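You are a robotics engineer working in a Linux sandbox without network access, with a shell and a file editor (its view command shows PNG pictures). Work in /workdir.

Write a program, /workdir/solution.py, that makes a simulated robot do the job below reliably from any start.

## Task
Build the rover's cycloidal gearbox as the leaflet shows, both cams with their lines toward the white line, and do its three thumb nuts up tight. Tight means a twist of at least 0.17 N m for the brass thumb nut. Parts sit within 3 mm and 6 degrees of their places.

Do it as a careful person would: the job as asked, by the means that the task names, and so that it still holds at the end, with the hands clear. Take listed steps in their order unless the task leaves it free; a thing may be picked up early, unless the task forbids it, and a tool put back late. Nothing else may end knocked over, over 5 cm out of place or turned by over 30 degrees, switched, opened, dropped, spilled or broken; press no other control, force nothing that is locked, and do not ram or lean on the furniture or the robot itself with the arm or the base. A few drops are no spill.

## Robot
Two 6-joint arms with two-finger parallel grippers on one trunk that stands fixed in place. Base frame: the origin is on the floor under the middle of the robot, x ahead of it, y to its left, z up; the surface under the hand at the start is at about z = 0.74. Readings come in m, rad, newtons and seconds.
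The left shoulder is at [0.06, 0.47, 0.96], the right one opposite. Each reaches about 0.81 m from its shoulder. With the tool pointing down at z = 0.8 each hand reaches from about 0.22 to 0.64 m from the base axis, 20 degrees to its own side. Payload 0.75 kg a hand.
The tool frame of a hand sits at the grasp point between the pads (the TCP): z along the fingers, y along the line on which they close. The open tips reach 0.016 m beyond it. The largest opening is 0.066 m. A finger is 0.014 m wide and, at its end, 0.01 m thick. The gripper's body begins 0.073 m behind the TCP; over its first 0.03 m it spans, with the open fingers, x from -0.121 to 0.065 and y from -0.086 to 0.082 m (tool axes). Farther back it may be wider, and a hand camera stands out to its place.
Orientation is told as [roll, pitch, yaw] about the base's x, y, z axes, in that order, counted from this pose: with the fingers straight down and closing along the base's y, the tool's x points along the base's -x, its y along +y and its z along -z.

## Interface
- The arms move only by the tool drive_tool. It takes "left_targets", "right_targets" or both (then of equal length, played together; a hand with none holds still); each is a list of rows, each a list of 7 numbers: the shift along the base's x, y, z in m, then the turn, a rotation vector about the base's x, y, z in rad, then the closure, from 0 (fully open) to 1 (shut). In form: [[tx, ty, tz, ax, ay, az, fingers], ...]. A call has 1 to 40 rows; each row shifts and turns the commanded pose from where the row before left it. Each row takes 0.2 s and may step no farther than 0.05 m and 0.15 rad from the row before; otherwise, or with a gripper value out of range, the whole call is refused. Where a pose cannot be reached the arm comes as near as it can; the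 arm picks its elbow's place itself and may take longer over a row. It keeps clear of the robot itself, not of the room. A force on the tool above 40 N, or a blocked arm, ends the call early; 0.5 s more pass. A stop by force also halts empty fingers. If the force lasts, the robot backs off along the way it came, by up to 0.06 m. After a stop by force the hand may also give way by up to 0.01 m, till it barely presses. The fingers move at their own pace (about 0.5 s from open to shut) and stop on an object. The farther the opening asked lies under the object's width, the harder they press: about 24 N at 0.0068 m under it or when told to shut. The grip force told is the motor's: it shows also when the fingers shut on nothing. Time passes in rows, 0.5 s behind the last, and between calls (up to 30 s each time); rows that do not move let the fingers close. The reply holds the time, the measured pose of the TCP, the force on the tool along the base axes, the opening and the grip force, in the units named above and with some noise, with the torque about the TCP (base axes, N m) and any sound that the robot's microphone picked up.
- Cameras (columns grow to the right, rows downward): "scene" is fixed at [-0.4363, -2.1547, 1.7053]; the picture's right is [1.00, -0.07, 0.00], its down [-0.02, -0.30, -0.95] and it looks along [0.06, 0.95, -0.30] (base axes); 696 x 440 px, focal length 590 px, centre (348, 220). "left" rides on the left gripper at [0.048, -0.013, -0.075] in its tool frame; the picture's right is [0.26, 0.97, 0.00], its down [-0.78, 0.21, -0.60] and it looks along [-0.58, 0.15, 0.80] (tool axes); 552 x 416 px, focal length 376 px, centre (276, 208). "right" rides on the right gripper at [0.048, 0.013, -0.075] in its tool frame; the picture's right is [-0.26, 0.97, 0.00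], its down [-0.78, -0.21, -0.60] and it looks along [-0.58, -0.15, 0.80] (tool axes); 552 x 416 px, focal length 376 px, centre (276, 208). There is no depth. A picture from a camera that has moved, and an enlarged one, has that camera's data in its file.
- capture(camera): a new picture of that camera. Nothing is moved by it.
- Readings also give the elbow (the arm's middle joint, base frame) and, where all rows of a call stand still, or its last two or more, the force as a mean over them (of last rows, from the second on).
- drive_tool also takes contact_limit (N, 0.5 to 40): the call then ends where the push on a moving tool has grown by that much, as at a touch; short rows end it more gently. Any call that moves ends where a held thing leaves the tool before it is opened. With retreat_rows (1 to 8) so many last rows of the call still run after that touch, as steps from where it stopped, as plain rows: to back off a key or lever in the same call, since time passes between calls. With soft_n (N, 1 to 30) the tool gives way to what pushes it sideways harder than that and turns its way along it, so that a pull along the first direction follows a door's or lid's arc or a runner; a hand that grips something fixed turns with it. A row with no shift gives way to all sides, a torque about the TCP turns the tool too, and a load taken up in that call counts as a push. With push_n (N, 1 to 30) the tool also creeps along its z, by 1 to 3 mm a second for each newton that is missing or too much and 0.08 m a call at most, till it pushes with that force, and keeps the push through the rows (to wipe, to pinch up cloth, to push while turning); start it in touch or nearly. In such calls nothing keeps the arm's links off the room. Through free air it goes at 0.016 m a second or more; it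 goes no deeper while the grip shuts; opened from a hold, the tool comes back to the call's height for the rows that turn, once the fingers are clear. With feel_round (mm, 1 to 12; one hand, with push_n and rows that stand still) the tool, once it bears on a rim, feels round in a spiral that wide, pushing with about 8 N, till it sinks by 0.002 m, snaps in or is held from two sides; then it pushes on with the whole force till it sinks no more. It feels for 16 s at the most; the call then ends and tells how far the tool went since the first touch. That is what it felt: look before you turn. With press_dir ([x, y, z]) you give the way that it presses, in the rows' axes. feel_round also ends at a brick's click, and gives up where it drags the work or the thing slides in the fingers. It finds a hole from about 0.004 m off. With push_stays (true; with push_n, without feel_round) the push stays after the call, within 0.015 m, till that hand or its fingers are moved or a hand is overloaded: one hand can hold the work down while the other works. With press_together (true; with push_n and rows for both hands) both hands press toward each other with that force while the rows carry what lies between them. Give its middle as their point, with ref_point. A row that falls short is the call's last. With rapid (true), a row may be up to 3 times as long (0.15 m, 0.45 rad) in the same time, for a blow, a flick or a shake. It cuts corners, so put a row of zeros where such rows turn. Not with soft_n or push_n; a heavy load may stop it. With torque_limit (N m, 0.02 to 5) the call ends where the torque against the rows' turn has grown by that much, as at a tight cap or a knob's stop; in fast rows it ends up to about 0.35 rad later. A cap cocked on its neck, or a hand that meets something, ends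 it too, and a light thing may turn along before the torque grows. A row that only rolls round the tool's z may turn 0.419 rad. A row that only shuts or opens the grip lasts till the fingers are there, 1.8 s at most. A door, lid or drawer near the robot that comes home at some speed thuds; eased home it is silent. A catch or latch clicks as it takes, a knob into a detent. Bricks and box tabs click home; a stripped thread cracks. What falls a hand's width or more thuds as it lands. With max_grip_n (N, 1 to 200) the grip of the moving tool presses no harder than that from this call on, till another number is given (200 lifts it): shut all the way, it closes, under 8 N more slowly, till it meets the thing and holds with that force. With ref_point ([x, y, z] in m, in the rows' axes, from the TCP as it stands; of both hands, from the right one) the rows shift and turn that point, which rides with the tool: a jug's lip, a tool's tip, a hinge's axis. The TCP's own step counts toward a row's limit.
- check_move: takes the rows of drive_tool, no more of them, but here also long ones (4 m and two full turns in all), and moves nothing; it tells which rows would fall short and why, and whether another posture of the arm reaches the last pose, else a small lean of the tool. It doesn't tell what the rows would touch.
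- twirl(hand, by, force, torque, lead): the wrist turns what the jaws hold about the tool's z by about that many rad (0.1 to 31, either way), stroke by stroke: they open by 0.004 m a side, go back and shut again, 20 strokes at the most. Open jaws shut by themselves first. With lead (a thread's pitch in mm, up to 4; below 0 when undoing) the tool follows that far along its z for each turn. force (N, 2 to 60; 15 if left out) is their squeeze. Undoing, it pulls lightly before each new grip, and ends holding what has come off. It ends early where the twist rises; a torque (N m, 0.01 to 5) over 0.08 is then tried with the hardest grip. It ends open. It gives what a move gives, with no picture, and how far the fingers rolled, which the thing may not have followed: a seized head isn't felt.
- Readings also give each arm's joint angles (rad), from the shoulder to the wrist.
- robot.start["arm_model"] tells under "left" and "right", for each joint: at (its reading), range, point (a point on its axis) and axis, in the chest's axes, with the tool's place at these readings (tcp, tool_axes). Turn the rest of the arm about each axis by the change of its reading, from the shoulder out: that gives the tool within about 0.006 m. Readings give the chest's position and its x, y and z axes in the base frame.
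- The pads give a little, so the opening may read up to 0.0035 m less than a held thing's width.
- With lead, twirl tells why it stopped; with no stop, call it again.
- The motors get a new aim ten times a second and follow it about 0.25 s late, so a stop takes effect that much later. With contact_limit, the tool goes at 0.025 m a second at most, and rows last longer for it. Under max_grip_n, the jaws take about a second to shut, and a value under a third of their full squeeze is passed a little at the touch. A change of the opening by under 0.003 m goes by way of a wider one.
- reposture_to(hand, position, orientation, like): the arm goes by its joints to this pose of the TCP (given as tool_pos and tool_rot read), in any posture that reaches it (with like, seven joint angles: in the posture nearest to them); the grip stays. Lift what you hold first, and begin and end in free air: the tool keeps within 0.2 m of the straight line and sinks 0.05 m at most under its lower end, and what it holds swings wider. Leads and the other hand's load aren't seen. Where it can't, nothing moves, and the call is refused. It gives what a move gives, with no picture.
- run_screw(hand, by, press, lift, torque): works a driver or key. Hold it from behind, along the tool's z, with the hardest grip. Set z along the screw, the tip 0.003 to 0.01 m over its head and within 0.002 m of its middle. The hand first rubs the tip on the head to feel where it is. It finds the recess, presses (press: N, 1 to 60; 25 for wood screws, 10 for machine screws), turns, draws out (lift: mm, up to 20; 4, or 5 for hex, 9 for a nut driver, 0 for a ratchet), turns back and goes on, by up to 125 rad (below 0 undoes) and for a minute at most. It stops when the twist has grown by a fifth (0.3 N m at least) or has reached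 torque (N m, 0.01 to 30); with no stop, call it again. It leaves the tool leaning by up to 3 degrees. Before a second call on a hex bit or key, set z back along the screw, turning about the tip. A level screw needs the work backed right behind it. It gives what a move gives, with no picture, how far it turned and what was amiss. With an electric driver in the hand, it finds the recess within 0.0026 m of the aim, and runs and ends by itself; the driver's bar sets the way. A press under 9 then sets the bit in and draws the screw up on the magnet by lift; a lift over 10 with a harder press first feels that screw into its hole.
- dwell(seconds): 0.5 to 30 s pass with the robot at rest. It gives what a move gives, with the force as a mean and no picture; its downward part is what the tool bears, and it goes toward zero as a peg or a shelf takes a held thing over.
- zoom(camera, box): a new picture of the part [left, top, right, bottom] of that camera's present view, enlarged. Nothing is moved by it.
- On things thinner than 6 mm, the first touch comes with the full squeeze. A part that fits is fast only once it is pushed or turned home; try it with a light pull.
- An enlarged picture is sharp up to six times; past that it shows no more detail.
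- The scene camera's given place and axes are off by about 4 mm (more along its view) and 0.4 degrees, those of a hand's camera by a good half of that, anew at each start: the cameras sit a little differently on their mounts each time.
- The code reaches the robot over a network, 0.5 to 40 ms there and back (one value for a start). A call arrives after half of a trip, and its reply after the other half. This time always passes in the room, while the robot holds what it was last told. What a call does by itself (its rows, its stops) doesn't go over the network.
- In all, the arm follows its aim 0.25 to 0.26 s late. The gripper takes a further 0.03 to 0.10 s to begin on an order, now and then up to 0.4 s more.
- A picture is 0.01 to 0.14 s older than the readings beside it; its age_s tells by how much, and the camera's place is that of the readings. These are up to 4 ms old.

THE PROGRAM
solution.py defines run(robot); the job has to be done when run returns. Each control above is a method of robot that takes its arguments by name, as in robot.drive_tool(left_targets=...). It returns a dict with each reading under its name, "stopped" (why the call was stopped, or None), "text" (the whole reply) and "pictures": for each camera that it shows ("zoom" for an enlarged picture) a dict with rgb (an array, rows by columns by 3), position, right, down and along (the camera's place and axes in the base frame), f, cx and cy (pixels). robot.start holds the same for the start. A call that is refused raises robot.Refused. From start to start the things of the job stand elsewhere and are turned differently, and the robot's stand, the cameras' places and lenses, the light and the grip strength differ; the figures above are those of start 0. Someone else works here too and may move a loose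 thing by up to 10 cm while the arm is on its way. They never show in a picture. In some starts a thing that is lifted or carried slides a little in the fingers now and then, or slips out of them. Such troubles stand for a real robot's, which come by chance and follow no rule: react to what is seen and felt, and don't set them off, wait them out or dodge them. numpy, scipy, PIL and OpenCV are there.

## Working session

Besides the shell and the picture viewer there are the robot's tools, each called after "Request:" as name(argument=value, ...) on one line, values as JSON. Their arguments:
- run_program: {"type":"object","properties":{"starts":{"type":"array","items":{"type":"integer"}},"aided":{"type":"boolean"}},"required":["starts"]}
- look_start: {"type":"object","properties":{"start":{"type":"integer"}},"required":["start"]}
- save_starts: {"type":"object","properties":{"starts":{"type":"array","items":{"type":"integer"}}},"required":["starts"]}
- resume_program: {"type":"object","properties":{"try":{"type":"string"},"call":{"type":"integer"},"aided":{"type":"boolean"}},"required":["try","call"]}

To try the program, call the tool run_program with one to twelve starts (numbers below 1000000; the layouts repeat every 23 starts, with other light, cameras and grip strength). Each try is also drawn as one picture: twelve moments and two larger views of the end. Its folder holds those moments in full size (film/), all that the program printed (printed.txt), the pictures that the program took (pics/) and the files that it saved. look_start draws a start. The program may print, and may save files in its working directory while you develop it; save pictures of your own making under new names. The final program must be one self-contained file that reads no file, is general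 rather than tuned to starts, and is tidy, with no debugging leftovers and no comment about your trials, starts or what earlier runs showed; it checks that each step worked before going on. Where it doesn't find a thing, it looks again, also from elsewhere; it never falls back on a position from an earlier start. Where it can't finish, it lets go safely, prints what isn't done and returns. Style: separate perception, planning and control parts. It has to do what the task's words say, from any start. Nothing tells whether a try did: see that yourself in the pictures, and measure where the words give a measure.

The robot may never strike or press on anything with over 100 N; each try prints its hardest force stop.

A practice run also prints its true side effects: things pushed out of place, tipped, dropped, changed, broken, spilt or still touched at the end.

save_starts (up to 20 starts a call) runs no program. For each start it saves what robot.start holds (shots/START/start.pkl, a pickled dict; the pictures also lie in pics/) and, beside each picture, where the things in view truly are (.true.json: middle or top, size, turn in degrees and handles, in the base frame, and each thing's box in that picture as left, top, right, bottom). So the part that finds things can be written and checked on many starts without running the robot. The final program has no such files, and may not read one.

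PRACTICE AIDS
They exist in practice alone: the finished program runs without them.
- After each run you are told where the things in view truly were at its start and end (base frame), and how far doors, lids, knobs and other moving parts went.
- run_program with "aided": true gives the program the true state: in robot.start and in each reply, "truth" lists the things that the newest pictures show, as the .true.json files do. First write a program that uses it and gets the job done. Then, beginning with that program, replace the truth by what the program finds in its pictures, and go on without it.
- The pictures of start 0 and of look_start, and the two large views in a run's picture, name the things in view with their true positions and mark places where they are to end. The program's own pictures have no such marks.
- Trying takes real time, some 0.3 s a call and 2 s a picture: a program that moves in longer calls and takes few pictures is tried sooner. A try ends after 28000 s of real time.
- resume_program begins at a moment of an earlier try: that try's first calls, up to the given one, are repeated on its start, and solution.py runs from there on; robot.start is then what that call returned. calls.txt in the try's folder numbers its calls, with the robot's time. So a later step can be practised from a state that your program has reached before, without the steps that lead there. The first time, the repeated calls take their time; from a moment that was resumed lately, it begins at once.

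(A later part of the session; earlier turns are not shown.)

```bash
cd /workdir; cat src/40_linkage.py src/42_room.py src/44_plan.py
```

```text
# ======================================================================================
# Planning: an arm's reach
# ======================================================================================

FINGERS_DOWN = np.diag([-1.0, 1.0, -1.0])
MOVING_JOINTS = [0, 1, 3, 4, 5, 6]
WAIST, SHOULDER, ELBOW, FOREARM, WRIST, ROLL = range(6)
MAX_OPENING = 66.0
MAX_STRETCH = 592.0


def hand_turn(heading, tilt, roll=0.0):
    """The tool's axes with its tip tilted toward a heading; without roll, the camera is on the low side."""
    return rot(UP * heading) @ rot([0, -tilt, 0]) @ rot(UP * roll) @ FINGERS_DOWN


class Linkage:
    """The arm's kinematics, from the model that the robot tells."""

    def __init__(self, model, chest):
        self.rest = np.array(model["at"])[MOVING_JOINTS]
        self.limits = np.array(model["range"])[MOVING_JOINTS]
        self.points = apply(chest, np.array(model["point"])[MOVING_JOINTS] * 1000)
        axes = np.array(model["axis"])[MOVING_JOINTS] @ chest[:3, :3].T
        self.axes = axes / length(axes)[:, None]
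        self.tool = chest @ pose_of(np.array(model["tcp"]) * 1000, rot(rotvec(np.array(model["tool_axes"], float).T)))
        self.shoulder = self.points[SHOULDER]
        self.hand_length = length(self.tool[:3, 3] - self.points[WRIST])

    def forward(self, joints):
        """The tool's pose and its Jacobian."""
        turn, shift, axes, points = np.eye(3), np.zeros(3), np.empty((6, 3)), np.empty((6, 3))
        for k in range(6):
            axes[k], points[k] = turn @ self.axes[k], turn @ self.points[k] + shift
            turn = turn @ rot(self.axes[k] * (joints[k] - self.rest[k]))
            shift = points[k] - turn @ self.points[k]
        pose = pose_of(shift, turn) @ self.tool
        return pose, np.vstack([np.cross(axes, pose[:3, 3] - points).T, axes.T])

    def solve(self, pose, joints):
        """The joint angles for a pose, found from the given ones on; None where there are none."""
        joints, scale = np.array(joints, float), np.array([1, 1, 1, 200, 200, 200.0])
        for _ in range(30):
            reached, jacobian = self.forward(joints)
            miss, jacobian = difference(pose, reached) * scale, jacobian * scale[:, None]
            if abs(miss).max() < 0.005:
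                return joints
            step = np.linalg.solve(jacobian.T @ jacobian + 0.5 * np.eye(6), jacobian.T @ miss)
            joints += step * min(1, 0.4 / abs(step).max())
        return None

    def posture(self, pose, stretch=MAX_STRETCH):
        """Joint angles for a pose with the elbow up, well clear of limits and singular postures; else None."""
        if not 200 < self.stretch(pose) < stretch:
            return None
        joints = np.array([self.rest[WAIST], 0.4, 1.4, 0, 1.2, 0])
        joints[WAIST] += np.sign(self.axes[WAIST, 2]) * wrap(self.bearing(self.wrist(pose)) - self.bearing(self.points[WRIST]))
        joints[ROLL] = np.sign(self.axes[ROLL] @ self.tool[:3, 2]) * yaw_of(inverse(self.forward(joints)[0]) @ pose)
        joints = self.solve(pose, joints)
        if joints is None:
            return None
        joints[ROLL] = wrap(joints[ROLL])
        within = (joints > self.limits[:, 0] + 0.17) & (joints < self.limits[:, 1] - 0.17)
        return joints if within.all() and joints[WRIST] > 0.35 and abs(joints[FOREARM]) < 1.2 else None

    def strain(self, poses, reach=MAX_STRETCH):
        """How awkward each of many poses is for the arm; infinite where it cannot take the pose."""
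        wrist = self.wrist(poses) - self.shoulder
        stretch, flat = length(wrist), length(wrist[..., :2])
        upper, fore = length(self.points[ELBOW] - self.shoulder), length(self.points[WRIST] - self.points[ELBOW])
        pitch = np.arctan2(wrist[..., 2], flat) - np.arccos(np.clip((stretch ** 2 + fore ** 2 - upper ** 2) / (2 * stretch * fore), -1, 1))
        out = wrist * [1, 1, 0] / flat[..., None]
        forearm = out * np.cos(pitch)[..., None] + UP * np.sin(pitch)[..., None]
        hinge = np.cross(forearm, poses[..., :3, 2])
        bend = np.arctan2(length(hinge), dot(forearm, poses[..., :3, 2]))
        twist, roll = (np.arccos(np.clip(dot(hinge, axis) / length(hinge), -1, 1)) for axis in (np.cross(UP, out), poses[..., :3, 1]))
        possible = (stretch < reach) & (stretch > 230) & (flat > 150) & (bend > 0.45) & (bend < 1.95) & (twist < 1.1) & (roll < 2.8)
        return np.where(possible, (np.maximum(stretch - 550, 0) / 60) ** 2 + 0.4 * twist ** 2 + 0.3 * (roll / 2.8) ** 4, np.inf)

    def wrist(self, pose):
        return pose[..., :3, 3] - self.hand_length * pose[..., :3, 2]

    def stretch(self, pose):
        return length(self.wrist(pose) - self.shoulder)

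    def bearing(self, point):
        return np.arctan2(point[1] - self.shoulder[1], point[0] - self.shoulder[0])

    def sag(self, joints):
        """How far gravity bends each joint from its command."""
        pose, jacobian = self.forward(joints)
        return -3.6e-5 * (jacobian[2] + np.cross(jacobian[3:].T, -110 * pose[:3, 2])[:, 2])


# ======================================================================================
# Planning: the room that the hand has
# ======================================================================================

DECK_X, DECK_Z = 179.0, 836.0
PAD_HALF, FINGER_END = 7.0, 16.0


def outline_points(corners, step):
    return np.vstack([np.linspace(a, b, int(length(b - a) / step) + 1, endpoint=False) for a, b in zip(corners, np.roll(corners, -1, 0))])


def hand_points():
    """Points on the shut hand, how far each moves with the opening, and the gap that each should keep."""
    groups = []
    for side in (-1, 1):
        groups.append((np.array([(x, side * 5, FINGER_END) for x in (-3.5, 0, 3.5)]), side / 2, 1.2))
        for depth in (0, 3, 6, 9, 12, 16, 20, 24, 29, 34, 40, 47, 55, 65, 75, 85):
            x0, x1, thick = (-PAD_HALF, PAD_HALF, 10) if depth < 34 else (min(-15, -0.33 * depth), max(15, 0.28 * depth), max(25, 0.45 * depth))
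            corners = np.c_[bar(x0, x1, thick / 2) + (0, side * thick / 2), np.full(4, FINGER_END - depth)]
            groups.append((outline_points(corners, max(3.6, depth / 9)), side / 2, max(1.2, depth / 16)))
    for x0, x1, half, z0, z1 in ((-19, 19, 77, -73, -98), (19, 62, 26, -70, -98), (-121, -40, 28, -90, -135), (-35, 35, 30, -115, -135)):
        groups += [(outline_points(np.c_[bar(x0, x1, half), np.full(4, z)], 9), 0, 6) for z in np.linspace(z0, z1, 3)]
    groups += [(np.c_[ring(42, step=18), np.full(14, z)], 0, 8) for z in range(-150, -240, -25)]
    return tuple(np.concatenate([np.broadcast_to(group[k], group[0].shape[:None if k == 0 else 1]) for group in groups]) for k in range(3))


HAND_POINTS, HAND_SPREAD, HAND_GAPS = hand_points()


class Bench:
    """What is known to stand on the table. Until the housing is found, it is sought straight ahead."""

    def __init__(self):
        self.housing, self.parts = pose_of((450, 0, PLATE_Z)), []

    def bodies(self, without=None):
        return [(HOUSING, self.housing)] + [(part.kind.shape, part.pose) for part in self.parts if part is not without]

    def loose(self, kind):
        return [part for part in self.parts if part.kind is kind and part.seat is None]

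    def lacks(self, kind):
        return sum(part.kind is kind for part in self.parts) < kind.count

    def part_at(self, seat):
        return next((part for part in self.parts if part.seat is seat), None)

    def neighbours(self, part):
        return [other for other in self.parts if other is not part and other.seat is None and
                length(other.pose[:2, 3] - part.pose[:2, 3]) < other.kind.shape.radius + part.kind.shape.radius + 45]

    def room(self, tools, openings, without=None, reach=0.0, slack=0.0):
        """For each tool pose, the least share that the hand keeps of the gaps it should keep, beyond some slack.

        The leaflet leans back from a line behind the housing, and stands behind x = reach at least."""
        openings = np.broadcast_to(openings, len(tools))
        return np.concatenate([self._room(tools[k:k + 50], openings[k:k + 50], without, reach, slack) for k in range(0, len(tools), 50)])

    def _room(self, tools, openings, without, reach, slack):
        local = HAND_POINTS + np.multiply.outer(openings, np.outer(HAND_SPREAD, [0, 1, 0]))
        points = local @ tools[:, :3, :3].transpose(0, 2, 1) + tools[:, None, :3, 3] - np.outer((HAND_GAPS - 1.2) / 3, UP)
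        height = points[..., 2] - TABLE_Z
        gaps = np.minimum(3 * height, 0.88 * (max(self.housing[0, 3] + 178, reach) + 0.53 * height - points[..., 0]))
        gaps = np.minimum(gaps, np.maximum(points[..., 0] - DECK_X, points[..., 2] - DECK_Z))
        for shape, pose in [(STAND, self.housing), *self.bodies(without)]:
            near = points[..., 2] < pose[2, 3] + shape.top + 8
            near[near] = length(points[near][:, :2] - pose[:2, 3]) < shape.radius + 20
            gaps[near] = np.minimum(gaps[near], shape.room(apply(inverse(pose), points[near])))
        return ((gaps - slack) / HAND_GAPS).min(1)

    def free_spots(self, part):
        """Places on the table where the part could stand well clear of all else."""
        radius = part.kind.shape.radius
        spots = self.housing[:2, 3] + list(itertools.product(range(-165, 130, 30), range(-330, 331, 30)))
        x, y = (spots - self.housing[:2, 3]).T
        clear = (x > radius - 190) & (x < 150 - radius)
        clear &= STAND.room(apply(inverse(self.housing), np.c_[spots, np.full(len(spots), TABLE_Z)])) > radius + 22
        for other in self.parts:
            if other is not part:
                clear &= length(spots - other.pose[:2, 3]) > radius + other.kind.shape.radius + 22
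        return spots[clear]


# ======================================================================================
# Planning: which hand takes which part, and how
# ======================================================================================

CARRY_Z = PLATE_Z + 70.0
STROKE_STEP = 7.5 * DEG
NUT_OPENING = 34.0
TILTS = np.array([-30, -20, -10, 0, 6, 12, 18, 24, 30, 36, 42, 48, 53]) * DEG


def seat_at(kind, x, y, z, mouth, yaw=0.0, thread=0.0):
    return Seat(kind, pose_of((x, y, z), yaw=yaw), mouth, thread)


SEATS = [
    seat_at(GOLD_CAM, ECCENTRIC, 0, 0, 15.8),
    seat_at(BEARING, ECCENTRIC, 0, 0, LAYER),
    seat_at(ORANGE_DISC, ECCENTRIC, 0, 0, LAYER),
    seat_at(RED_CAM, -ECCENTRIC, 0, LAYER, 15.8),
    seat_at(BEARING, -ECCENTRIC, 0, LAYER, 2 * LAYER),
    seat_at(BLUE_DISC, -ECCENTRIC, 0, LAYER, 2 * LAYER),
    *[seat_at(ROLLER, *PINS[k], 0, 21.0) for k in (0, 3, 5, 2, 4, 1, 6)],
    seat_at(HUB, 0, 0, 1.1, 2 * LAYER),
    seat_at(COVER, 0, 0, SHOULDER_Z, STUD_TOP, 30 * DEG),
    *[seat_at(NUT, *stud, SHOULDER_Z + LAYER, STUD_TOP - 1, thread=7.0) for stud in STUDS],
]


@dataclass(eq=False)
class Grip:
    """A way to hold a part. Grips of one family differ only by the part's symmetry."""
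    pose: np.ndarray    # the tool's pose in the part's frame
    width: float
    opening: float      # how far the fingers open on their way down
    tip: float          # the height of the fingertips on the part
    family: int
    cost: float


def pad_place(tilt, tip, top):
    """The tilted tool's position at which the pads end at the height tip and their part under top is centred on the origin."""
    pad = np.array([(x, 0, FINGER_END - depth) for x in np.linspace(-PAD_HALF, PAD_HALF, 29) for depth in np.arange(0, 30, 0.5)])
    pad = pad @ hand_turn(0, tilt).T
    lift = tip - pad[:, 2].min()
    return np.array([-pad[pad[:, 2] + lift < top, 0].mean(), 0, lift])


def disc_holds(valley):
    """A disc is held across two lobes, either straight opposite or beside a valley."""
    opposite = [(64.2, MAX_OPENING, valley, 60, middle, 1.2, 1.0 + 0.03 * middle ** 2) for middle in (-4, 0, 4)]
    return opposite + [(58.2, MAX_OPENING, valley + 30, 60, middle, 1.2, 0.01 * (abs(middle) - 10) ** 2) for middle in (-13, -10, -7, 0, 7, 10, 13)]


# Each hold gives width, opening, first heading, heading step (0 all round), the pads' middle, tip height and cost.
HOLDS = {
    GOLD_CAM: [(17.2, 26, 0, 0, 0, 1.2, 0)],
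    RED_CAM: [(17.2, 26, 0, 0, 0, 1.2, 0)],
    BEARING: [(25.1, 34, 0, 0, 0, 1.2, 0)],
    ORANGE_DISC: disc_holds(0),
    BLUE_DISC: disc_holds(30),
    ROLLER: [(16.0, 25, 0, 0, 0, 12.5, 0)],
    HUB: [(18.9, 29, 0, 60, 0, 32, 0)],
    COVER: [(18.0, 28, first, 120, middle, 1.2, 0) for first, middle in ((0, 57), (180, -57))],
    NUT: [(24.4, NUT_OPENING, 0, 0, 0, 6.0, 0)],
}


def grips_of(kind, tilts, round_step, lifts=(0,)):
    grips, families = [], {}
    for number, lift, tilt in itertools.product(range(len(HOLDS[kind])), lifts, tilts):
        width, opening, first, step, middle, tip, cost = HOLDS[kind][number]
        if kind.shape.top - tip - lift < 5:
            continue
        pose = pose_of(pad_place(tilt, tip + lift, kind.shape.top - 0.7) + (middle, 0, 0), hand_turn(0, tilt))
        for heading in range(first, first + 360, step or round_step):
            family = families.setdefault((number, lift, tilt, heading % round(kind.period / DEG) if kind.period else 0), len(families))
            grips.append(Grip(pose_of(yaw=heading * DEG) @ pose, width, opening, tip + lift, family, cost + 0.4 * lift + (tilt / 0.5) ** 2))
    return grips


GRIPS = {kind: grips_of(kind, TILTS, 15) for kind in KINDS}


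@dataclass(eq=False)
class Move:
    """One hand takes a part to its seat, or else to one of some (place, cost) on the table."""
    cost: float
    arm: object
    part: Part
    grip: Grip
    taking: float       # the share of the cost that lies in taking the part
    places: list = None


class Planner:
    """Weighs grips by the arm's strain and the hand's room. It shuns the tool poses at which something failed."""

    def __init__(self, arms, bench):
        self.arms, self.bench, self.failures = arms, bench, []

    def strains(self, arm, places, holds, reach=MAX_STRETCH):
        """For each of a part's places and each hold on it, the strain of standing there and of carrying it above."""
        tools = places[..., None, :, :] @ holds
        raised = tools.copy()
        raised[..., 2, 3] += np.maximum(CARRY_Z - places[..., None, 2, 3], 0)
        return arm.linkage.strain(tools, reach) + np.where(np.isfinite(arm.linkage.strain(raised, reach + 13)), 0, np.inf)

    def weigh(self, arm, part, place, holds, openings, least_room=0.15, reach=MAX_STRETCH):
        costs = self.strains(arm, place, holds, reach)
        chosen = np.isfinite(costs)
        if chosen.any():
            tools = place @ holds[chosen]
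            room = self.bench.room(tools, np.broadcast_to(openings, len(holds))[chosen], part, place[0, 3] + part.kind.shape.radius + 8)
            costs[chosen] += np.where(room > least_room, np.maximum(room, 0.1) ** -2, np.inf)
            for failed in self.failures:
                turned = 3 - np.einsum("nij,ij->n", tools[:, :3, :3], failed[:3, :3])
                costs[chosen] += 3 * np.exp(-turned / 0.3 - (length(tools[:, :2, 3] - failed[:2, 3]) / 25) ** 2)
        return costs

    def costs(self, arm, part, place, leaving=False, grips=None):
        """For each grip, the cost of taking the part from a place or leaving it there."""
        grips = grips or GRIPS[part.kind]
        openings = [min(grip.width + 2, MAX_OPENING) if leaving else grip.opening for grip in grips]
        return self.weigh(arm, part, place, np.array([grip.pose for grip in grips]), openings) + [grip.cost for grip in grips]

    def release_places(self, seat):
        """The places at and over a seat where a part may be let go, with the cost of the drop."""
        drops = [drop for drop in (0, 1.5, 3, 4.5) if seat.mouth - seat.pose[2, 3] - seat.thread - drop > 3]
        return [(shifted(self.bench.housing @ seat.pose, UP * (seat.thread + drop)), 0.2 * drop) for drop in drops]

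    def table_places(self, part):
        period = part.kind.period
        yaws = np.arange(0, period - 1e-6, min(period / 3, 30 * DEG)) if period else [0.0]
        return np.array([pose_of((*spot, TABLE_Z), yaw=yaw) for spot in self.bench.free_spots(part) for yaw in yaws])

    def pair(self, arm, part, taking, leaving, places=None):
        """The best move, from the costs of each grip at both of its ends."""
        totals = taking + family_best(part.kind, leaving)
        return Move(totals.min(), arm, part, GRIPS[part.kind][totals.argmin()], taking[totals.argmin()], places)

    def staged(self, part, seating):
        """The best move to a free place on the table, its cost counting the move from there to the seat."""
        kind, places = part.kind, self.table_places(part)
        taking = {arm: self.costs(arm, part, part.pose) for arm in self.arms}
        holds, own = np.array([grip.pose for grip in GRIPS[kind]]), np.array([grip.cost for grip in GRIPS[kind]])
        hopes = []
        for some in np.array_split(places, 1 + len(places) // 40):
            strains = {arm: self.strains(arm, some, holds) + own for arm in self.arms}
            hopes.extend(sum(np.min([(strains[arm] + family_best(kind, end[arm])).min(1) for arm in self.arms], 0) for end in (taking, seating)))
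        moves = []
        for place in places[np.argsort(hopes + length(places[:, :2, 3] - part.pose[:2, 3]) / 2000)[:12]]:
            there = {arm: self.costs(arm, part, place) for arm in self.arms}
            onward = min(self.pair(arm, part, there[arm], seating[arm]).cost for arm in self.arms)
            for arm in self.arms:
                moves.append(self.pair(arm, part, taking[arm], there[arm], [(place, 0)]))
                moves[-1].cost = 0.4 * moves[-1].cost + onward + 1.5
        return min(moves, key=lambda move: move.cost)

    def next_move(self, seat):
        """The best move toward filling a seat."""
        parts = self.bench.loose(seat.kind)
        seating = {arm: np.min([self.costs(arm, parts[0], place, True) + cost for place, cost in self.release_places(seat)], 0)
                   for arm in self.arms}
        moves = [self.pair(arm, part, self.costs(arm, part, part.pose), seating[arm]) for part in parts for arm in self.arms]
        best = min(moves, key=lambda move: move.cost)
        if best.cost > (1e6 if best.part.staged else 3):
            best = min(best, self.staged(best.part, seating), key=lambda move: move.cost)
        return best if best.cost < (1e6 if best.part.staged else 14) else self.any_grip(best.part)

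    def any_grip(self, part):
        """The best move that gets hold of a part at all, from a much finer choice of grips."""
        grips = grips_of(part.kind, np.arange(-39, 58, 3) * DEG, 5, (0, 1.5, 3, 4.5))
        costs = np.array([self.costs(arm, part, part.pose, grips=grips) for arm in self.arms])
        if not np.isfinite(costs.min()):
            raise Trouble(f"there is no room to take hold of the {part.kind.name}")
        arm, grip = np.unravel_index(costs.argmin(), costs.shape)
        return Move(costs.min(), self.arms[arm], part, grips[grip], costs.min(), self.refuges(self.arms[arm], part))

    def refuges(self, arm, part):
        """Free (place, cost) on the table that are handy for this arm, and not far off for the other."""
        places = self.table_places(part)
        away = {each: length(places[:, :2, 3] - each.linkage.shoulder[:2]) for each in self.arms}
        costs = np.maximum(away[arm] - 500, 0) / 100 + np.max(list(away.values()), 0) / 200
        return [(places[k], costs[k]) for k in np.argsort(costs)[:80]]

    def still_good(self, move):
        """Whether a move's grip suits the part where it has now been seen."""
        cost = self.weigh(move.arm, move.part, move.part.pose, move.grip.pose[None], move.grip.opening)[0]
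        return cost + move.grip.cost < 1.3 * move.taking + 0.5

    def placing(self, hand, places):
        """The best of some (place, cost) for the part as it sits in the hand, turned as its symmetry allows."""
        turns = np.array([pose_of(yaw=yaw) for yaw in np.arange(0, TURN - 1e-6, hand.part.kind.period or 7.5 * DEG)])
        holds, opening = turns @ inverse(hand.held), min(hand.grip.width + 2, MAX_OPENING)
        costs = np.array([self.weigh(hand, hand.part, place, holds, opening, 0.01, MAX_STRETCH + 3) + cost for place, cost in places])
        if not np.isfinite(costs.min()):
            raise Trouble(f"the {hand.part.kind.name} cannot be put down as it sits in the fingers")
        place, turn = np.unravel_index(costs.argmin(), costs.shape)
        return places[place][0] @ turns[turn]

    def turning(self, nut):
        """The hand that can turn a nut farthest in one stroke, its first pose from the nut's foot, and the stroke's angle."""
        headings, best = np.arange(2 * TURN, 0, -STROKE_STEP), (0.0, None, None, 0.0)
        for arm, tilt in itertools.product(self.arms, TILTS[TILTS >= 0]):
            grip = pose_of(pad_place(tilt, 6.5, 15), hand_turn(0, tilt))
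            poses = np.array([pose_of(yaw=heading) @ grip for heading in headings])
            tools = pose_of(apply(self.bench.housing, nut.seat.pose[:3, 3])) @ poses
            possible = (arm.linkage.strain(tools, MAX_STRETCH - 6) < 1.2) & (self.bench.room(tools, NUT_OPENING, nut, slack=2) > 1)
            runs, count = ndimage.label(possible)
            for run in (runs == number + 1 for number in range(count)):
                worth = (run.sum() - 1) / (1 + 2 * tilt)
                if worth > best[0]:
                    best = (worth, arm, poses[run][0], (run.sum() - 1) * STROKE_STEP)
        if best[3] < 0.5:
            raise Trouble("no hand can turn the nut")
        return best[1:]


def view_pose(arm, point, distance, turn):
    """The tool's pose with these axes that has the point in the camera's view, above the fingertips."""
    sight = arm.mount[:3, :3] @ [0, -0.2, 0.98]
    return pose_of(point - turn @ (arm.mount[:3, 3] + sight * distance), turn)


def best_view(arm, bench, point, distance, steepness=2.0, shunned=()):
    """A handy pose from which to look at a point: steeply down, and from another side than the shunned cameras."""
    bearing = arm.linkage.bearing(point)
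    poses = np.array([view_pose(arm, point, distance * farther, hand_turn(bearing + heading, tilt, roll)) for farther, heading, tilt, roll in
                      itertools.product((1, 1.25, 1.6), (-0.6, 0, 0.6), np.arange(-0.6, 0.9, 0.15), (0, -0.9, 0.9, -1.8, 1.8, -2.6, 2.6))])
    sights = (poses @ arm.mount)[:, :3, 3] - point
    costs = arm.linkage.strain(poses) + steepness * np.arccos(sights[:, 2] / length(sights)) ** 2 + 2 * (length(sights) / distance - 1)
    costs += 0.08 * (3 - np.einsum("nij,ij->n", poses[:, :3, :3], arm.tool()[:3, :3]))
    for camera in shunned:
        costs += 3 * np.exp(-(length(sights + point - camera[:3, 3]) / (0.6 * distance)) ** 2)
    for k in np.argsort(costs)[:np.isfinite(costs).sum()]:
        if poses[k, 2, 3] > CARRY_Z + 15 and bench.room(poses[k:k + 1], MAX_OPENING, slack=10)[0] > 1:
            return poses[k]
    raise Trouble(f"the {arm.side} arm finds no place to look from")


def family_best(kind, costs):
    """For each grip, the least cost in its family."""
    families = np.array([grip.family for grip in GRIPS[kind]])
    best = np.full(families.max() + 1, np.inf)
    np.minimum.at(best, families, costs)
    return best[families]
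```

```bash
cd /workdir; cat src/50_arm.py src/52_hand.py
```

```text
# ======================================================================================
# Control: one arm
# ======================================================================================

FRICTION_BAND = np.array([5.0, 12.5, 10.0, 3.0, 3.5, 7.0]) / 1000
JOINT_STIFFNESS = np.array([43.0, 265, 227, 10, 37, 10]) * 1000


def closure_for(opening):
    return float(np.clip(1 - opening / MAX_OPENING, 0, 1))


class Arm:
    """Moves one soft arm. It keeps track of the command and makes up for sag and joint friction."""

    def __init__(self, robot, side):
        self.robot, self.side, start = robot, side, robot.start
        chest = pose_of(np.array(start["chest position"]) * 1000, rot(rotvec(np.array(start["chest axes"], float).T)))
        self.linkage = Linkage(start["arm_model"][side], chest)
        self.offsets, self.closure = np.zeros(6), 0.0
        self.band, self.droop = FRICTION_BAND.copy(), np.zeros(6)
        self.read(start)
        self.command, self.adrift = self.joints.copy(), True
        given = start["pictures"][side]
        camera = pose_of(np.array(given["position"]) * 1000, rot(rotvec(np.c_[given["right"], given["down"], given["along"]])))
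        self.given_mount = self.mount = inverse(self.tool()) @ camera

    def read(self, reply):
        roll, pitch, yaw = reply[f"{self.side}_tool_rot"]
        turn = rot([0, 0, yaw]) @ rot([0, pitch, 0]) @ rot([roll, 0, 0]) @ FINGERS_DOWN
        angles = np.array(reply[f"{self.side}_joint angles"])[MOVING_JOINTS]
        joints = self.linkage.solve(pose_of(np.array(reply[f"{self.side}_tool_pos"]) * 1000, turn), angles)
        self.joints = angles if joints is None else joints
        self.opening = reply[f"{self.side}_gripper_width"] * 1000
        self.reply = reply

    def tool(self):
        """Where the tool truly is, as far as calibration tells."""
        return self.linkage.forward(self.joints + self.offsets)[0]

    def look(self):
        """A view: a new picture and the camera's pose. It follows a move, which leaves fresh readings."""
        picture = Picture(self.robot.capture(camera=self.side)["pictures"][self.side])
        picture.mask_fingers(self.opening, self.mount, 3)
        return picture, self.tool() @ self.mount

    def reposture(self, pose):
        """Goes to a pose of the readings; afterwards the command is known exactly."""
        turn = pose[:3, :3] @ FINGERS_DOWN
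        angles = [np.arctan2(turn[2, 1], turn[2, 2]), -np.arcsin(turn[2, 0]), np.arctan2(turn[1, 0], turn[0, 0])]
        like = np.insert(self.linkage.solve(pose, self.joints), 2, 0)
        self.read(self.robot.reposture_to(hand=self.side, position=(pose[:3, 3] / 1000).tolist(),
                                          orientation=[float(a) for a in angles], like=like.tolist()))
        self.command, self.adrift = self.linkage.solve(pose, self.joints), False

    def regain(self):
        """After an early stop the command is known only roughly; in free air this makes it exact again."""
        if self.adrift:
            self.reposture(self.linkage.forward(self.neutral(self.joints + self.offsets))[0])

    def play(self, commands, **options):
        """Sends joint commands, one a row where the step allows it."""
        poses = [self.linkage.forward(joints)[0] for joints in [self.command, *commands]]
        rows = []
        for step in (difference(b, a) for a, b in zip(poses, poses[1:])):
            count = int(max(length(step[:3]) / 49, length(step[3:]) / 0.148)) + 1
            rows += [[*(step[:3] / 1000 / count).tolist(), *(step[3:] / count).tolist(), float(self.closure)]] * count
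        for first in range(0, len(rows), 40):
            self.read(self.robot.drive_tool(**{f"{self.side}_targets": rows[first:first + 40]}, **options))
            if self.reply["stopped"] or "out of reach" in self.reply["text"]:
                self.command, self.adrift = self.neutral(self.joints + self.offsets), True
                raise Stopped(f"the {self.side} arm ended a move early: {self.reply['stopped'] or 'it fell short of a pose'}")
        self.command = np.array(commands[-1])

    def neutral(self, joints):
        """The command under which the arm rests at these true joint angles."""
        return joints - self.offsets - self.linkage.sag(joints) - self.droop

    def bend(self, joints):
        """How far the command must lie beyond the joints for each newton that the tool presses down."""
        return -self.linkage.forward(joints)[1][2] / JOINT_STIFFNESS

    def follow(self, path, push=None, load=0.0, **options):
        """Takes the true joint angles along a path. The command leads by the friction, and lets up at the end.

        With push, the tool then presses down with so many newtons; with load, it does so all the way.
        Without either, the path is in free air and teaches the friction."""
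        path = np.array([self.joints + self.offsets, *path])
        ways = np.clip(np.diff(path, axis=0) / 4e-4, -1, 1)
        neutral = np.array([self.neutral(joints) + load * self.bend(joints) for joints in path])
        commands = [neutral[0] + ways[0] * self.band, *(neutral[1:] + ways * self.band)]
        if push:
            commands += [commands[-1] + push * share * self.bend(path[-1]) for share in np.linspace(0, 1, 2 + int(push / 2))[1:]]
        self.play(commands + [commands[-1]] * 2 + [neutral[-1]], **options)
        if push is None and not load:
            miss = np.clip(self.joints + self.offsets - path[-1], -0.01, 0.01) * (abs(ways[-1]) == 1)
            self.droop = np.clip(self.droop + 0.17 * miss, -0.012, 0.012)
            self.band = np.clip(self.band - 0.17 * miss * ways[-1], 0.5 * FRICTION_BAND, 2 * FRICTION_BAND)

    def line(self, pose, start, speed=40.0):
        """Joint angles, one set a row, along the straight line from the start angles to a pose."""
        here, path = self.linkage.forward(start)[0], [start]
        step = difference(pose, here)
        count = int(max(length(step[:3]) / speed, length(step[3:]) / 0.13)) + 1
        for share in np.arange(1, count + 1) / count:
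            path.append(self.linkage.solve(nudged(here, step * share), path[-1]))
            if path[-1] is None:
                raise Trouble(f"the {self.side} arm cannot reach along a line")
        return path[1:]

    def arc(self, pose, start):
        """Joint angles along the way that the joints take by themselves to a pose, lifted where it would dip."""
        goal = self.linkage.posture(pose, MAX_STRETCH + 8)
        if goal is None:
            raise Trouble(f"the {self.side} arm cannot reach a pose")
        probes = [self.linkage.forward(start + (goal - start) * share)[0] for share in np.linspace(0, 1, 7)]
        steps = np.array([difference(b, a) for a, b in zip(probes, probes[1:])])
        count = int(6 * max(length(steps[:, :3]).max() / 44, length(steps[:, 3:]).max() / 0.135)) + 1
        path = []
        for share in np.arange(1, count + 1) / count:
            joints = start + (goal - start) * share
            passing = self.linkage.forward(joints)[0]
            dip = (1 - share) * probes[0][2, 3] + share * pose[2, 3] - passing[2, 3]
            lifted = self.linkage.solve(shifted(passing, UP * dip), joints) if dip > 0.1 else None
            path.append(joints if lifted is None else lifted)
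        return path

    def travel(self, pose, before=(), after=()):
        """Goes straight through the poses before, swings over to the pose, and goes straight through those after."""
        path = [self.joints + self.offsets]
        for stop in before:
            path += self.line(stop, path[-1])
        path += self.arc(pose, path[-1])
        for stop in after:
            path += self.line(stop, path[-1], 25)
        self.follow(path[1:-1] + [0.25 * path[-2] + 0.75 * path[-1], path[-1]])

    def slide(self, pose, speed=10.0, push=None):
        self.follow(self.line(pose, self.joints + self.offsets, speed), push)

    def inch(self, goals, point, push=None, leeway=1.2 * DEG):
        """Takes a point of the tool through nearby goals. The waist and the elbow, whose friction is hard to
        foresee, stay still as long as the wrist can stand in for them without leaning the tool beyond the leeway."""
        start = self.joints + self.offsets
        for still in ((WAIST, ELBOW), (ELBOW,), (WAIST,), ()):
            free, path, lean = [k for k in range(6) if k not in still], [start], 0.0
            for goal in goals:
                joints = path[-1].copy()
                for _ in range(3):
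                    tool, rates = self.linkage.forward(joints)
                    miss = np.r_[apply(goal, point) - apply(tool, point), difference(goal, tool)[3:]]
                    rates[:3] += np.cross(rates[3:].T, tool[:3, :3] @ point).T
                    weights = np.array([1, 1, 1, 3, 3, 30])
                    joints[free] += np.linalg.lstsq(rates[:, free] * weights[:, None], miss * weights, rcond=None)[0]
                path.append(joints)
                lean = max(lean, length(miss[3:]))
            if lean < leeway:
                break
        self.follow(path[1:], push)

    def set_opening(self, opening, squeeze=200):
        """Moves the fingers, with the arm pushing on nothing; they press with so many newtons at most."""
        self.closure = closure_for(opening)
        self.play([self.neutral(self.joints + self.offsets)] * 2, max_grip_n=squeeze)


# ======================================================================================
# Control: one hand at work
# ======================================================================================

class Hand(Arm):
    """An arm that takes parts and sets them down. held is the pose of its part in the tool frame."""

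    def __init__(self, robot, side, bench):
        super().__init__(robot, side)
        self.bench, self.part, self.held, self.grip = bench, None, None, None
        self.home = pose_of((290, np.sign(self.linkage.shoulder[1]) * 440, 1030), FINGERS_DOWN)
        self.parked = False

    def raised(self, pose):
        """The pose at the height where the hand and its part clear everything, drawn in if it is too far out."""
        lowest = pose[2, 3] - 17 if self.part is None else min(pose[2, 3] - 17, (pose @ self.held)[2, 3])
        pose = shifted(pose, UP * max(CARRY_Z - 5 - lowest, 0))
        return shifted(pose, -max(self.linkage.stretch(pose) - MAX_STRETCH, 0) * np.r_[polar(1, self.linkage.bearing(self.linkage.wrist(pose))), 0])

    def go(self, pose, opening=None):
        """Goes up, over and down to a pose; the fingers take the opening once they are up."""
        here, up, over = self.tool(), self.raised(self.tool()), self.raised(pose)
        before = [up] if up[2, 3] > here[2, 3] + 1 else []
        self.parked = False
        if opening is not None and closure_for(opening) != self.closure:
            if before:
                self.slide(before.pop(), 30)
            self.closure = closure_for(opening)
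        self.travel(over, before, [pose] if over[2, 3] > pose[2, 3] + 1 else [])

    def park(self):
        if not self.parked:
            self.go(self.home)
            self.parked = True

    def rise(self, height):
        self.slide(shifted(self.tool(), UP * height), 6)

    def withdraw(self):
        """Takes the hand straight up from whatever it is at. Empty fingers first let go of what they may pinch."""
        if self.part is None and self.closure == 1:
            self.set_opening(self.opening + 6)
        self.slide(self.raised(shifted(self.tool(), UP * 10)), 8, 0)
        self.regain()

    def approach(self, move):
        """Goes over the part and looks at it. Tells whether it stands about where the move expects it."""
        part, goal = move.part, move.part.pose @ move.grip.pose
        above = shifted(goal, UP * (part.kind.shape.top - move.grip.tip + 13))
        back = above @ pose_of((8, 0, -14))
        choices = [(pose, opening) for pose in (back, above) for opening in (MAX_OPENING, 50, move.grip.opening) if opening >= move.grip.opening]
        rooms = self.bench.room(np.array([pose for pose, _ in choices]), [opening for _, opening in choices], part, goal[0, 3] + 30, 6)
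        pose, opening = choices[np.minimum(rooms, 1).argmax()]
        self.go(pose, opening)
        view = self.look()
        for other in self.bench.neighbours(part):
            self.locate(other, view, 12, 0.8)
        return self.locate(part, view, 14)

    def locate(self, part, view, reach, least=0.55):
        """Finds a part anew within reach of its known place; tells whether it is there."""
        if part.seat is not None:
            return self.inspect(part, view) is not None
        standing = pose_of((*part.pose[:2, 3], TABLE_Z), part.pose[:3, :3])
        fit = fit_near_table(part.kind, standing, view, self.bench.bodies(part), reach)
        if fit.score < least or fit.count < 30:
            return False
        turn = wrap(yaw_of(fit.pose) - yaw_of(part.pose), part.kind.period) if part.kind.period else 0
        part.pose = pose_of(fit.pose[:3, 3], yaw=yaw_of(part.pose) + turn)
        return True

    def inspect(self, part, view):
        """The step from its seat to where the part is, or None if it does not show there."""
        housing = self.sight_housing(view)
        seat = housing @ part.seat.pose
        fit = fit_at_seat(part.kind, seat, [view], self.bench.bodies(part))
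        if fit.score < 0.45 or fit.count < 30:
            return None
        misfit = difference(fit.pose, seat) * [1, 1, 1, 1, 1, part.kind.period > 0]
        part.pose = nudged(seat, misfit * [1, 1, 1, 0, 0, 1])
        return misfit

    def sight_housing(self, view):
        """The housing's pose as this view has it, which is truer for this posture than the calibrated one."""
        others = self.bench.bodies(self.part)[1:] + ([] if self.part is None else [(self.part.kind.shape, self.tool() @ self.held)])
        fit = fit_shape(HOUSING, self.bench.housing, [view], spread(1.0, 1.0, 0.2 * DEG, 0.2 * DEG), others)
        return fit.pose if fit.score > 0.5 and fit.count > 80 else self.bench.housing

    def take(self, move):
        """Grips the part that the hand has approached."""
        part, grip, pads = move.part, move.grip, UP * FINGER_END
        depth = part.kind.shape.top - grip.tip
        self.closure = closure_for(grip.opening)
        self.slide(shifted(part.pose @ grip.pose, UP * (depth + 5)))
        for _ in range(6):
            if not self.locate(part, self.look(), 3):
                raise Trouble(f"the {part.kind.name} is not where it was seen")
            goal = part.pose @ grip.pose
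            self.inch([shifted(goal, UP * height) for height in np.linspace(depth + 3, 0, 4)], pads, 0)
            for _ in range(3):
                miss = apply(self.tool(), pads) - apply(goal, pads)
                if length(miss[:2]) < 1.8 and abs(miss[2]) < 1.3 or miss[2] > min(depth - 2, 7):
                    break
                self.inch([shifted(goal, -0.6 * miss * UP)], pads, 0)
            if miss[2] < 3:
                break
            self.inch([shifted(goal, UP * (depth + 5))], pads, 0)
        else:
            raise Trouble(f"the fingers do not get down beside the {part.kind.name}")
        self.pinch(part, grip.width)
        self.part, self.grip, self.held = part, grip, inverse(self.tool()) @ part.pose
        self.held[1, 3] = inverse(grip.pose)[1, 3]
        self.check_held(self.look())

    def pinch(self, part, width):
        self.set_opening(0)
        if not width - 5 < self.opening < width + 2:
            raise Trouble(f"the grip on the {part.kind.name} is not as wide as the part")

    def holds_on(self):
        return self.part is not None and self.opening > self.grip.width - 6

    def check_held(self, view):
        """Finds how the part sits in the fingers."""
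        if not self.holds_on():
            raise Trouble(f"the {self.part.kind.name} has slipped out of the fingers")
        fit = fit_held(self.part.kind, self.held, (view[0], self.mount))
        if fit.score < 0.4:
            raise Trouble(f"the {self.part.kind.name} does not show clearly in the fingers")
        self.held = fit.pose

    def let_go(self):
        """Opens the fingers a little, and draws them up clear of the part."""
        part, self.part = self.part, None
        self.set_opening(min(self.grip.width + 2.5, MAX_OPENING))
        self.rise(part.kind.shape.top - self.grip.tip + 16)

    def set_down(self, place):
        """Stands the held part on the table."""
        self.go(shifted(place, UP * 12) @ inverse(self.held))
        self.check_held(self.look())
        self.slide(place @ inverse(self.held), 3, 2)
        pose = self.tool() @ self.held
        self.part.pose, self.part.seat = pose_of((*pose[:2, 3], TABLE_Z), yaw=yaw_of(pose)), None
        self.let_go()

    def enter(self, seat, goal):
        """Brings the held part over its seat and into its mouth; goal is its seated pose in the housing's frame."""
        rim = seat.mouth - seat.pose[2, 3]
        self.go(shifted(self.bench.housing @ goal, UP * (rim + 7)) @ inverse(self.held))
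        trim = np.zeros(3)
        for attempt in range(16):
            view = self.look()
            self.check_held(view)
            target = self.sight_housing(view) @ goal
            aim = shifted(target, np.r_[polar(0.25 * max(attempt - 2, 0) ** 0.7, 2.4 * attempt), 0])
            self.inch([shifted(aim, trim + UP * (rim + height)) @ inverse(self.held) for height in (3, 2, 0.5, -1, -3)], self.held[:3, 3], 3)
            miss = (self.tool() @ self.held)[:3, 3] - target[:3, 3]
            if rim - 3 < miss[2] < rim - 0.8 and length(miss[:2]) < 2:
                self.inch([shifted(self.tool(), -2 * UP)], self.held[:3, 3], 5)
                miss = (self.tool() @ self.held)[:3, 3] - target[:3, 3]
            if miss[2] < rim - 3 and length(miss[:2]) < 3:
                return target
            trim[:2] -= 0.3 * np.clip(miss[:2] - aim[:2, 3] + target[:2, 3], -2, 2)
            self.inch([shifted(self.tool(), UP * (rim + height - miss[2])) for height in (2, 4)], self.held[:3, 3], 0)
        raise Trouble(f"the {seat.kind.name} does not go into its seat")

    def sink(self, target, leeway):
        """Lowers the entered part toward the target, until it is within the leeway of it."""
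        for push in (0, 3, 6, 10, None):
            short = (self.tool() @ self.held)[2, 3] - target[2, 3]
            if short < leeway:
                return
            if push is None:
                raise Trouble(f"the {self.part.kind.name} sticks on its way down")
            self.slide(shifted(self.tool(), -UP * short), 2.5, push)

    def align(self, goal, tolerance):
        """Turns the held part about its axis until it points as the goal, in the housing's frame, does."""
        for _ in range(3):
            view = self.look()
            self.check_held(view)
            pose = self.tool() @ self.held
            turn = wrap(yaw_of(self.sight_housing(view) @ goal) - yaw_of(pose), self.part.kind.period)
            if abs(turn) < tolerance:
                return
            self.inch([turned_about(self.tool(), pose[:3, 3], UP * turn)], self.held[:3, 3], 0)

    def swing(self, foot, first, angles, load=0.0):
        """Takes the tool clockwise round a nut's axis, through these angles from its first pose.

        Tells the twist in N m, reckoned from how far the wrist's roll stays behind."""
        path = [self.joints + self.offsets]
        for angle in angles:
            path.append(self.linkage.solve(pose_of(foot, yaw=-angle) @ first, path[-1]))
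        self.follow(path[1:], 0, load)
        lag = (path[-1] - self.joints - self.offsets)[ROLL] * np.sign(path[-1][ROLL] - path[0][ROLL])
        return lag * JOINT_STIFFNESS[ROLL] / 1000 / -first[2, 2]

    def screw_down(self, nut, first, span):
        """Turns a nut down stroke by stroke, then tightens it with slow strokes until the pads slip on it each time."""
        self.go(pose_of(nut.pose[:3, 3] + UP * 22) @ first, NUT_OPENING)
        self.slide(pose_of(nut.pose[:3, 3]) @ first, 6, 0)
        angle, turned, firm, resists = 0.0, 0.0, 0, False
        while firm < 4:
            misfit = self.inspect(nut, self.look())
            if misfit is None or turned > 16 * TURN:
                raise Trouble("a nut does not run down its stud")
            foot = nut.pose[:3, 3] - misfit[:3] + UP * np.clip(misfit[2], 0, nut.seat.thread)
            start, end = ((span - 0.45) / 2, (span + 0.45) / 2) if resists else (0.0, span)
            self.swing(foot, first, np.linspace(angle, start, int(abs(angle - start) / STROKE_STEP) + 2))
            self.pinch(nut, GRIPS[NUT][0].width)
            stops = np.linspace(start, end, int(np.ceil((end - start) / 1.15)) + 1)
            for begin, angle in zip(stops, stops[1:]):
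                steps = np.linspace(begin, angle, 12 if resists else int(np.ceil((angle - begin) / STROKE_STEP)) + 1)[1:]
                twist = self.swing(foot - UP * (angle - start) / TURN, first, steps, 4.0 * (misfit[2] > 5.5))
                turned += angle - begin
                if twist > 0.11:
                    break
            firm = firm + 1 if resists and twist > 0.17 else 0
            resists = twist > 0.11
            self.set_opening(NUT_OPENING)
        self.rise(22)
        if misfit[2] > 2.5:
            raise Trouble("a nut jams before it is down")
```

```bash
cd /workdir; cat src/60_job.py
```

```text
# ======================================================================================
# Control: the job
# ======================================================================================

CALIBRATION_LOOKS = ((300, 0, 0.25, 0.9), (300, 0, 0.25, -0.9), (240, 0, 0.3, 0), (400, 0.3, 0.45, 0),
                     (230, 0.5, 0.4, 1.6), (230, -0.5, 0.4, -1.6), (220, 0, 0.65, 2.6), (220, 0, 0.65, -2.6), (200, 0, 0.2, 0))
YAW_TOLERANCE = {GOLD_CAM: 4 * DEG, RED_CAM: 4 * DEG, ORANGE_DISC: 1.8 * DEG, BLUE_DISC: 1.8 * DEG}


class Job:
    """Only one hand is out at a time; the other is parked. lost_at is where a missing part was last known."""

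    def __init__(self, robot):
        self.bench = Bench()
        self.hands = [Hand(robot, side, self.bench) for side in ("left", "right")]
        self.calibration, self.planner = Calibration(self.hands), Planner(self.hands, self.bench)
        self.hand, self.lost_at = self.hands[0], self.bench.housing[:2, 3]

    def use(self, hand):
        if hand is not self.hand:
            self.hand.park()
        self.hand = hand
        return hand

    def prepare(self):
        for hand in self.hands[::-1]:
            hand.reposture(hand.home)
            hand.parked = True
        sightings = []
        for hand in self.hands[::-1]:
            self.find_own_fingers(self.use(hand))
            self.search_housing(hand)
            self.calibrate(hand)
            sightings += self.survey(hand)
        self.take_stock(sightings)

    def find_own_fingers(self, hand):
        for opening in (20, MAX_OPENING):
            hand.set_opening(opening)
            fit = find_fingers(hand.look()[0], hand.opening, hand.mount)
            if fit.score > 0.7:
                self.calibration.add_fingers(hand, fit)

    def learn_from(self, hand, view, fit):
        if fit:
            self.calibration.add_housing(hand, view[1], fit)
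            self.bench.housing = self.calibration.housing
        return bool(fit)

    def search_housing(self, hand):
        """Looks about in front of the robot until the hand's camera finds the housing."""
        for distance, number in itertools.product((330, 260), range(9)):
            point = self.bench.housing[:3, 3] + np.r_[polar(42 * np.sqrt(number), -2.4 * number), 0]
            hand.go(best_view(hand, self.bench, point, distance))
            view = hand.look()
            if self.learn_from(hand, view, find_housing(view)):
                return
        raise Trouble(f"the {hand.side} camera does not find the housing")

    def calibrate(self, hand):
        """Looks at the housing from all round; where that fails often, once more."""
        pending = list(CALIBRATION_LOOKS)
        for _ in range(2):
            for look in list(pending):
                distance, heading, tilt, roll = look
                point = self.bench.housing[:3, 3]
                poses = [view_pose(hand, point, distance * farther, hand_turn(hand.linkage.bearing(point) + heading, tilt + more, roll))
                         for farther in (1, 1.2, 1.4) for more in np.arange(0, 0.5, 0.05)]
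                pose = next((pose for pose in poses if pose[2, 3] > PLATE_Z + 30 and np.isfinite(hand.linkage.strain(pose))), None)
                if pose is not None:
                    hand.go(pose)
                    view = hand.look()
                    if self.learn_from(hand, view, track_housing(view, self.bench.housing, len(pending) > 6) or find_housing(view)):
                        pending.remove(look)
            if len(pending) < 3:
                return
        if len(pending) > 5:
            raise Trouble(f"the {hand.side} camera shows the housing too seldom to steer by")

    def survey(self, hand):
        """Sightings of parts on the hand's half of the table."""
        side, sightings = np.sign(hand.linkage.shoulder[1]), []
        for row, y in enumerate((60, 230, 400)):
            for x in (-140, 0, 135)[::1 - 2 * (row % 2)]:
                point = np.r_[self.bench.housing[:2, 3] + (x, side * (y + 60 * (x == 0 and row == 0))), TABLE_Z]
                hand.go(best_view(hand, self.bench, point, 320, 1.0), MAX_OPENING)
                sightings += spot_parts(hand.look(), KINDS, self.bench.housing)
        return sightings

    def look_at(self, point, distance, shunned=()):
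        """A view of a point through the hand that gets the better one."""
        hand = self.use(min(self.hands, key=lambda hand: length(hand.linkage.shoulder[:2] - point[:2]) - 40 * (hand is self.hand)))
        hand.go(best_view(hand, self.bench, point, distance, 2.0, shunned), MAX_OPENING)
        return hand.look()

    def take_stock(self, sightings):
        """Lists the parts on the table, with a closer look at each doubtful one, and looks for those that are missing."""
        checked = []
        while True:
            self.bench.parts = merge_sightings(sightings, [])
            doubtful = [part.pose[:3, 3] for part in self.bench.parts
                        if part.score < 0.8 and all(length(part.pose[:3, 3] - point) > 25 for point in checked)]
            if not doubtful:
                break
            checked.append(doubtful[0])
            fresh = spot_parts(self.look_at(checked[-1], 220), KINDS, self.bench.housing)
            sightings = [part for part in sightings if length(part.pose[:3, 3] - checked[-1]) > 18]
            sightings += [part for part in fresh if part.score > (0.65 if length(part.pose[:3, 3] - checked[-1]) < 18 else 0.8)]
        for kind in filter(self.bench.lacks, KINDS):
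            self.look_for(kind)

    def look_for(self, kind):
        """Looks round for the missing parts of a kind, first where one was last known and then all over the table."""
        centre = self.bench.housing[:2, 3]
        grid = [centre + (x, y) for x in (-140, 0, 135) for y in (-400, -260, -120, 0, 120, 260, 400) if x or y]
        taken = []
        for xy in [self.lost_at] * 2 + sorted(grid, key=lambda xy: length(xy - self.lost_at)):
            view = self.look_at(np.r_[xy, TABLE_Z], 300, taken[-1:])
            taken.append(view[1])
            self.bench.parts = merge_sightings([part for part in spot_parts(view, [kind], self.bench.housing) if part.score > 0.7], self.bench.parts)
            if not self.bench.lacks(kind):
                return

    def lose(self, part, place):
        self.bench.parts.remove(part)
        self.lost_at = place[:2, 3]

    def fetch(self, seat):
        """Makes one move toward filling a seat."""
        if self.bench.lacks(seat.kind):
            self.look_for(seat.kind)
        if not self.bench.loose(seat.kind):
            raise Trouble(f"a {seat.kind.name} is nowhere to be seen")
        move = self.planner.next_move(seat)
        hand, part = self.use(move.arm), move.part
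        if not hand.approach(move):
            self.lose(part, part.pose)
            raise Trouble(f"the {part.kind.name} is no longer where it was seen")
        if not self.planner.still_good(move):
            return
        hand.take(move)
        if move.places:
            hand.set_down(self.planner.placing(hand, move.places))
            part.staged = True
            return
        release = inverse(self.bench.housing) @ self.planner.placing(hand, self.planner.release_places(seat))
        goal = pose_of(seat.pose[:3, 3], yaw=yaw_of(release))
        self.lodge(seat, hand.enter(seat, goal), release[2, 3] - goal[2, 3])

    def lodge(self, seat, target, height):
        """Lowers the part that has entered its seat toward a height above the target, turns it right and lets it go."""
        hand, part = self.hand, self.hand.part
        hand.sink(shifted(target, UP * height), (1.5 if part.kind.period == TURN else 5.5 + seat.thread - height))
        if part.kind in YAW_TOLERANCE:
            hand.align(seat.pose, YAW_TOLERANCE[part.kind] / 2)
        part.pose, part.seat = self.bench.housing @ seat.pose, seat
        hand.let_go()

    def sits_well(self, part, lenience):
        """Whether a part sits down on its seat, level and pointing the right way. In doubt it is looked at twice."""
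        view = self.hand.look()
        for last in (False, True):
            misfit = self.hand.inspect(part, view)
            if misfit is not None and misfit[2] < part.seat.thread + 2 and length(misfit[3:5]) < 4 * DEG:
                if abs(misfit[5]) < lenience * YAW_TOLERANCE.get(part.kind, TURN):
                    return True
            if not last:
                view = self.look_at(apply(self.bench.housing, part.seat.pose[:3, 3]), 170, [view[1]])
        if misfit is None:
            self.lose(part, part.pose)
            raise Trouble(f"the {part.kind.name} is not to be seen on its seat")
        return False

    def reseat(self, part):
        move = self.planner.any_grip(part)
        hand = self.use(move.arm)
        if not hand.approach(move):
            raise Trouble(f"the {part.kind.name} does not show on its seat")
        hand.take(move)
        hand.slide(shifted(hand.tool(), -2 * UP), 1, 4)
        self.lodge(part.seat, self.bench.housing @ part.seat.pose, 0)

    def fill(self, seat):
        """Gets a part into a seat for good. Where something goes amiss, it clears up and tries another way."""
        reseated = 0
        for _ in range(14):
            try:
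                part = self.bench.part_at(seat)
                if part is None:
                    self.fetch(seat)
                elif not self.sits_well(part, 1 + 0.25 * reseated):
                    reseated += 1
                    self.reseat(part)
                elif seat.thread:
                    hand, first, span = self.planner.turning(part)
                    return self.use(hand).screw_down(part, first, span)
                else:
                    return
            except Trouble as trouble:
                print(f"Trying again: {trouble}.")
                self.planner.failures.append(self.hand.tool())
                self.recover()
        raise Trouble(f"the {seat.kind.name} could not be fitted")

    def recover(self):
        """Brings the hand into free air, with nothing in it."""
        hand = self.hand
        for _ in range(4):
            try:
                if hand.part is not None:
                    hand.set_opening(0)
                    if not hand.holds_on():
                        self.lose(hand.part, hand.tool())
                        hand.part = None
                hand.withdraw()
                if hand.part is not None:
                    hand.set_down(self.planner.placing(hand, self.planner.refuges(hand, hand.part)))
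                return
            except Trouble as trouble:
                print(f"While clearing up: {trouble}.")
        raise Trouble(f"the {hand.side} hand does not get free")
```

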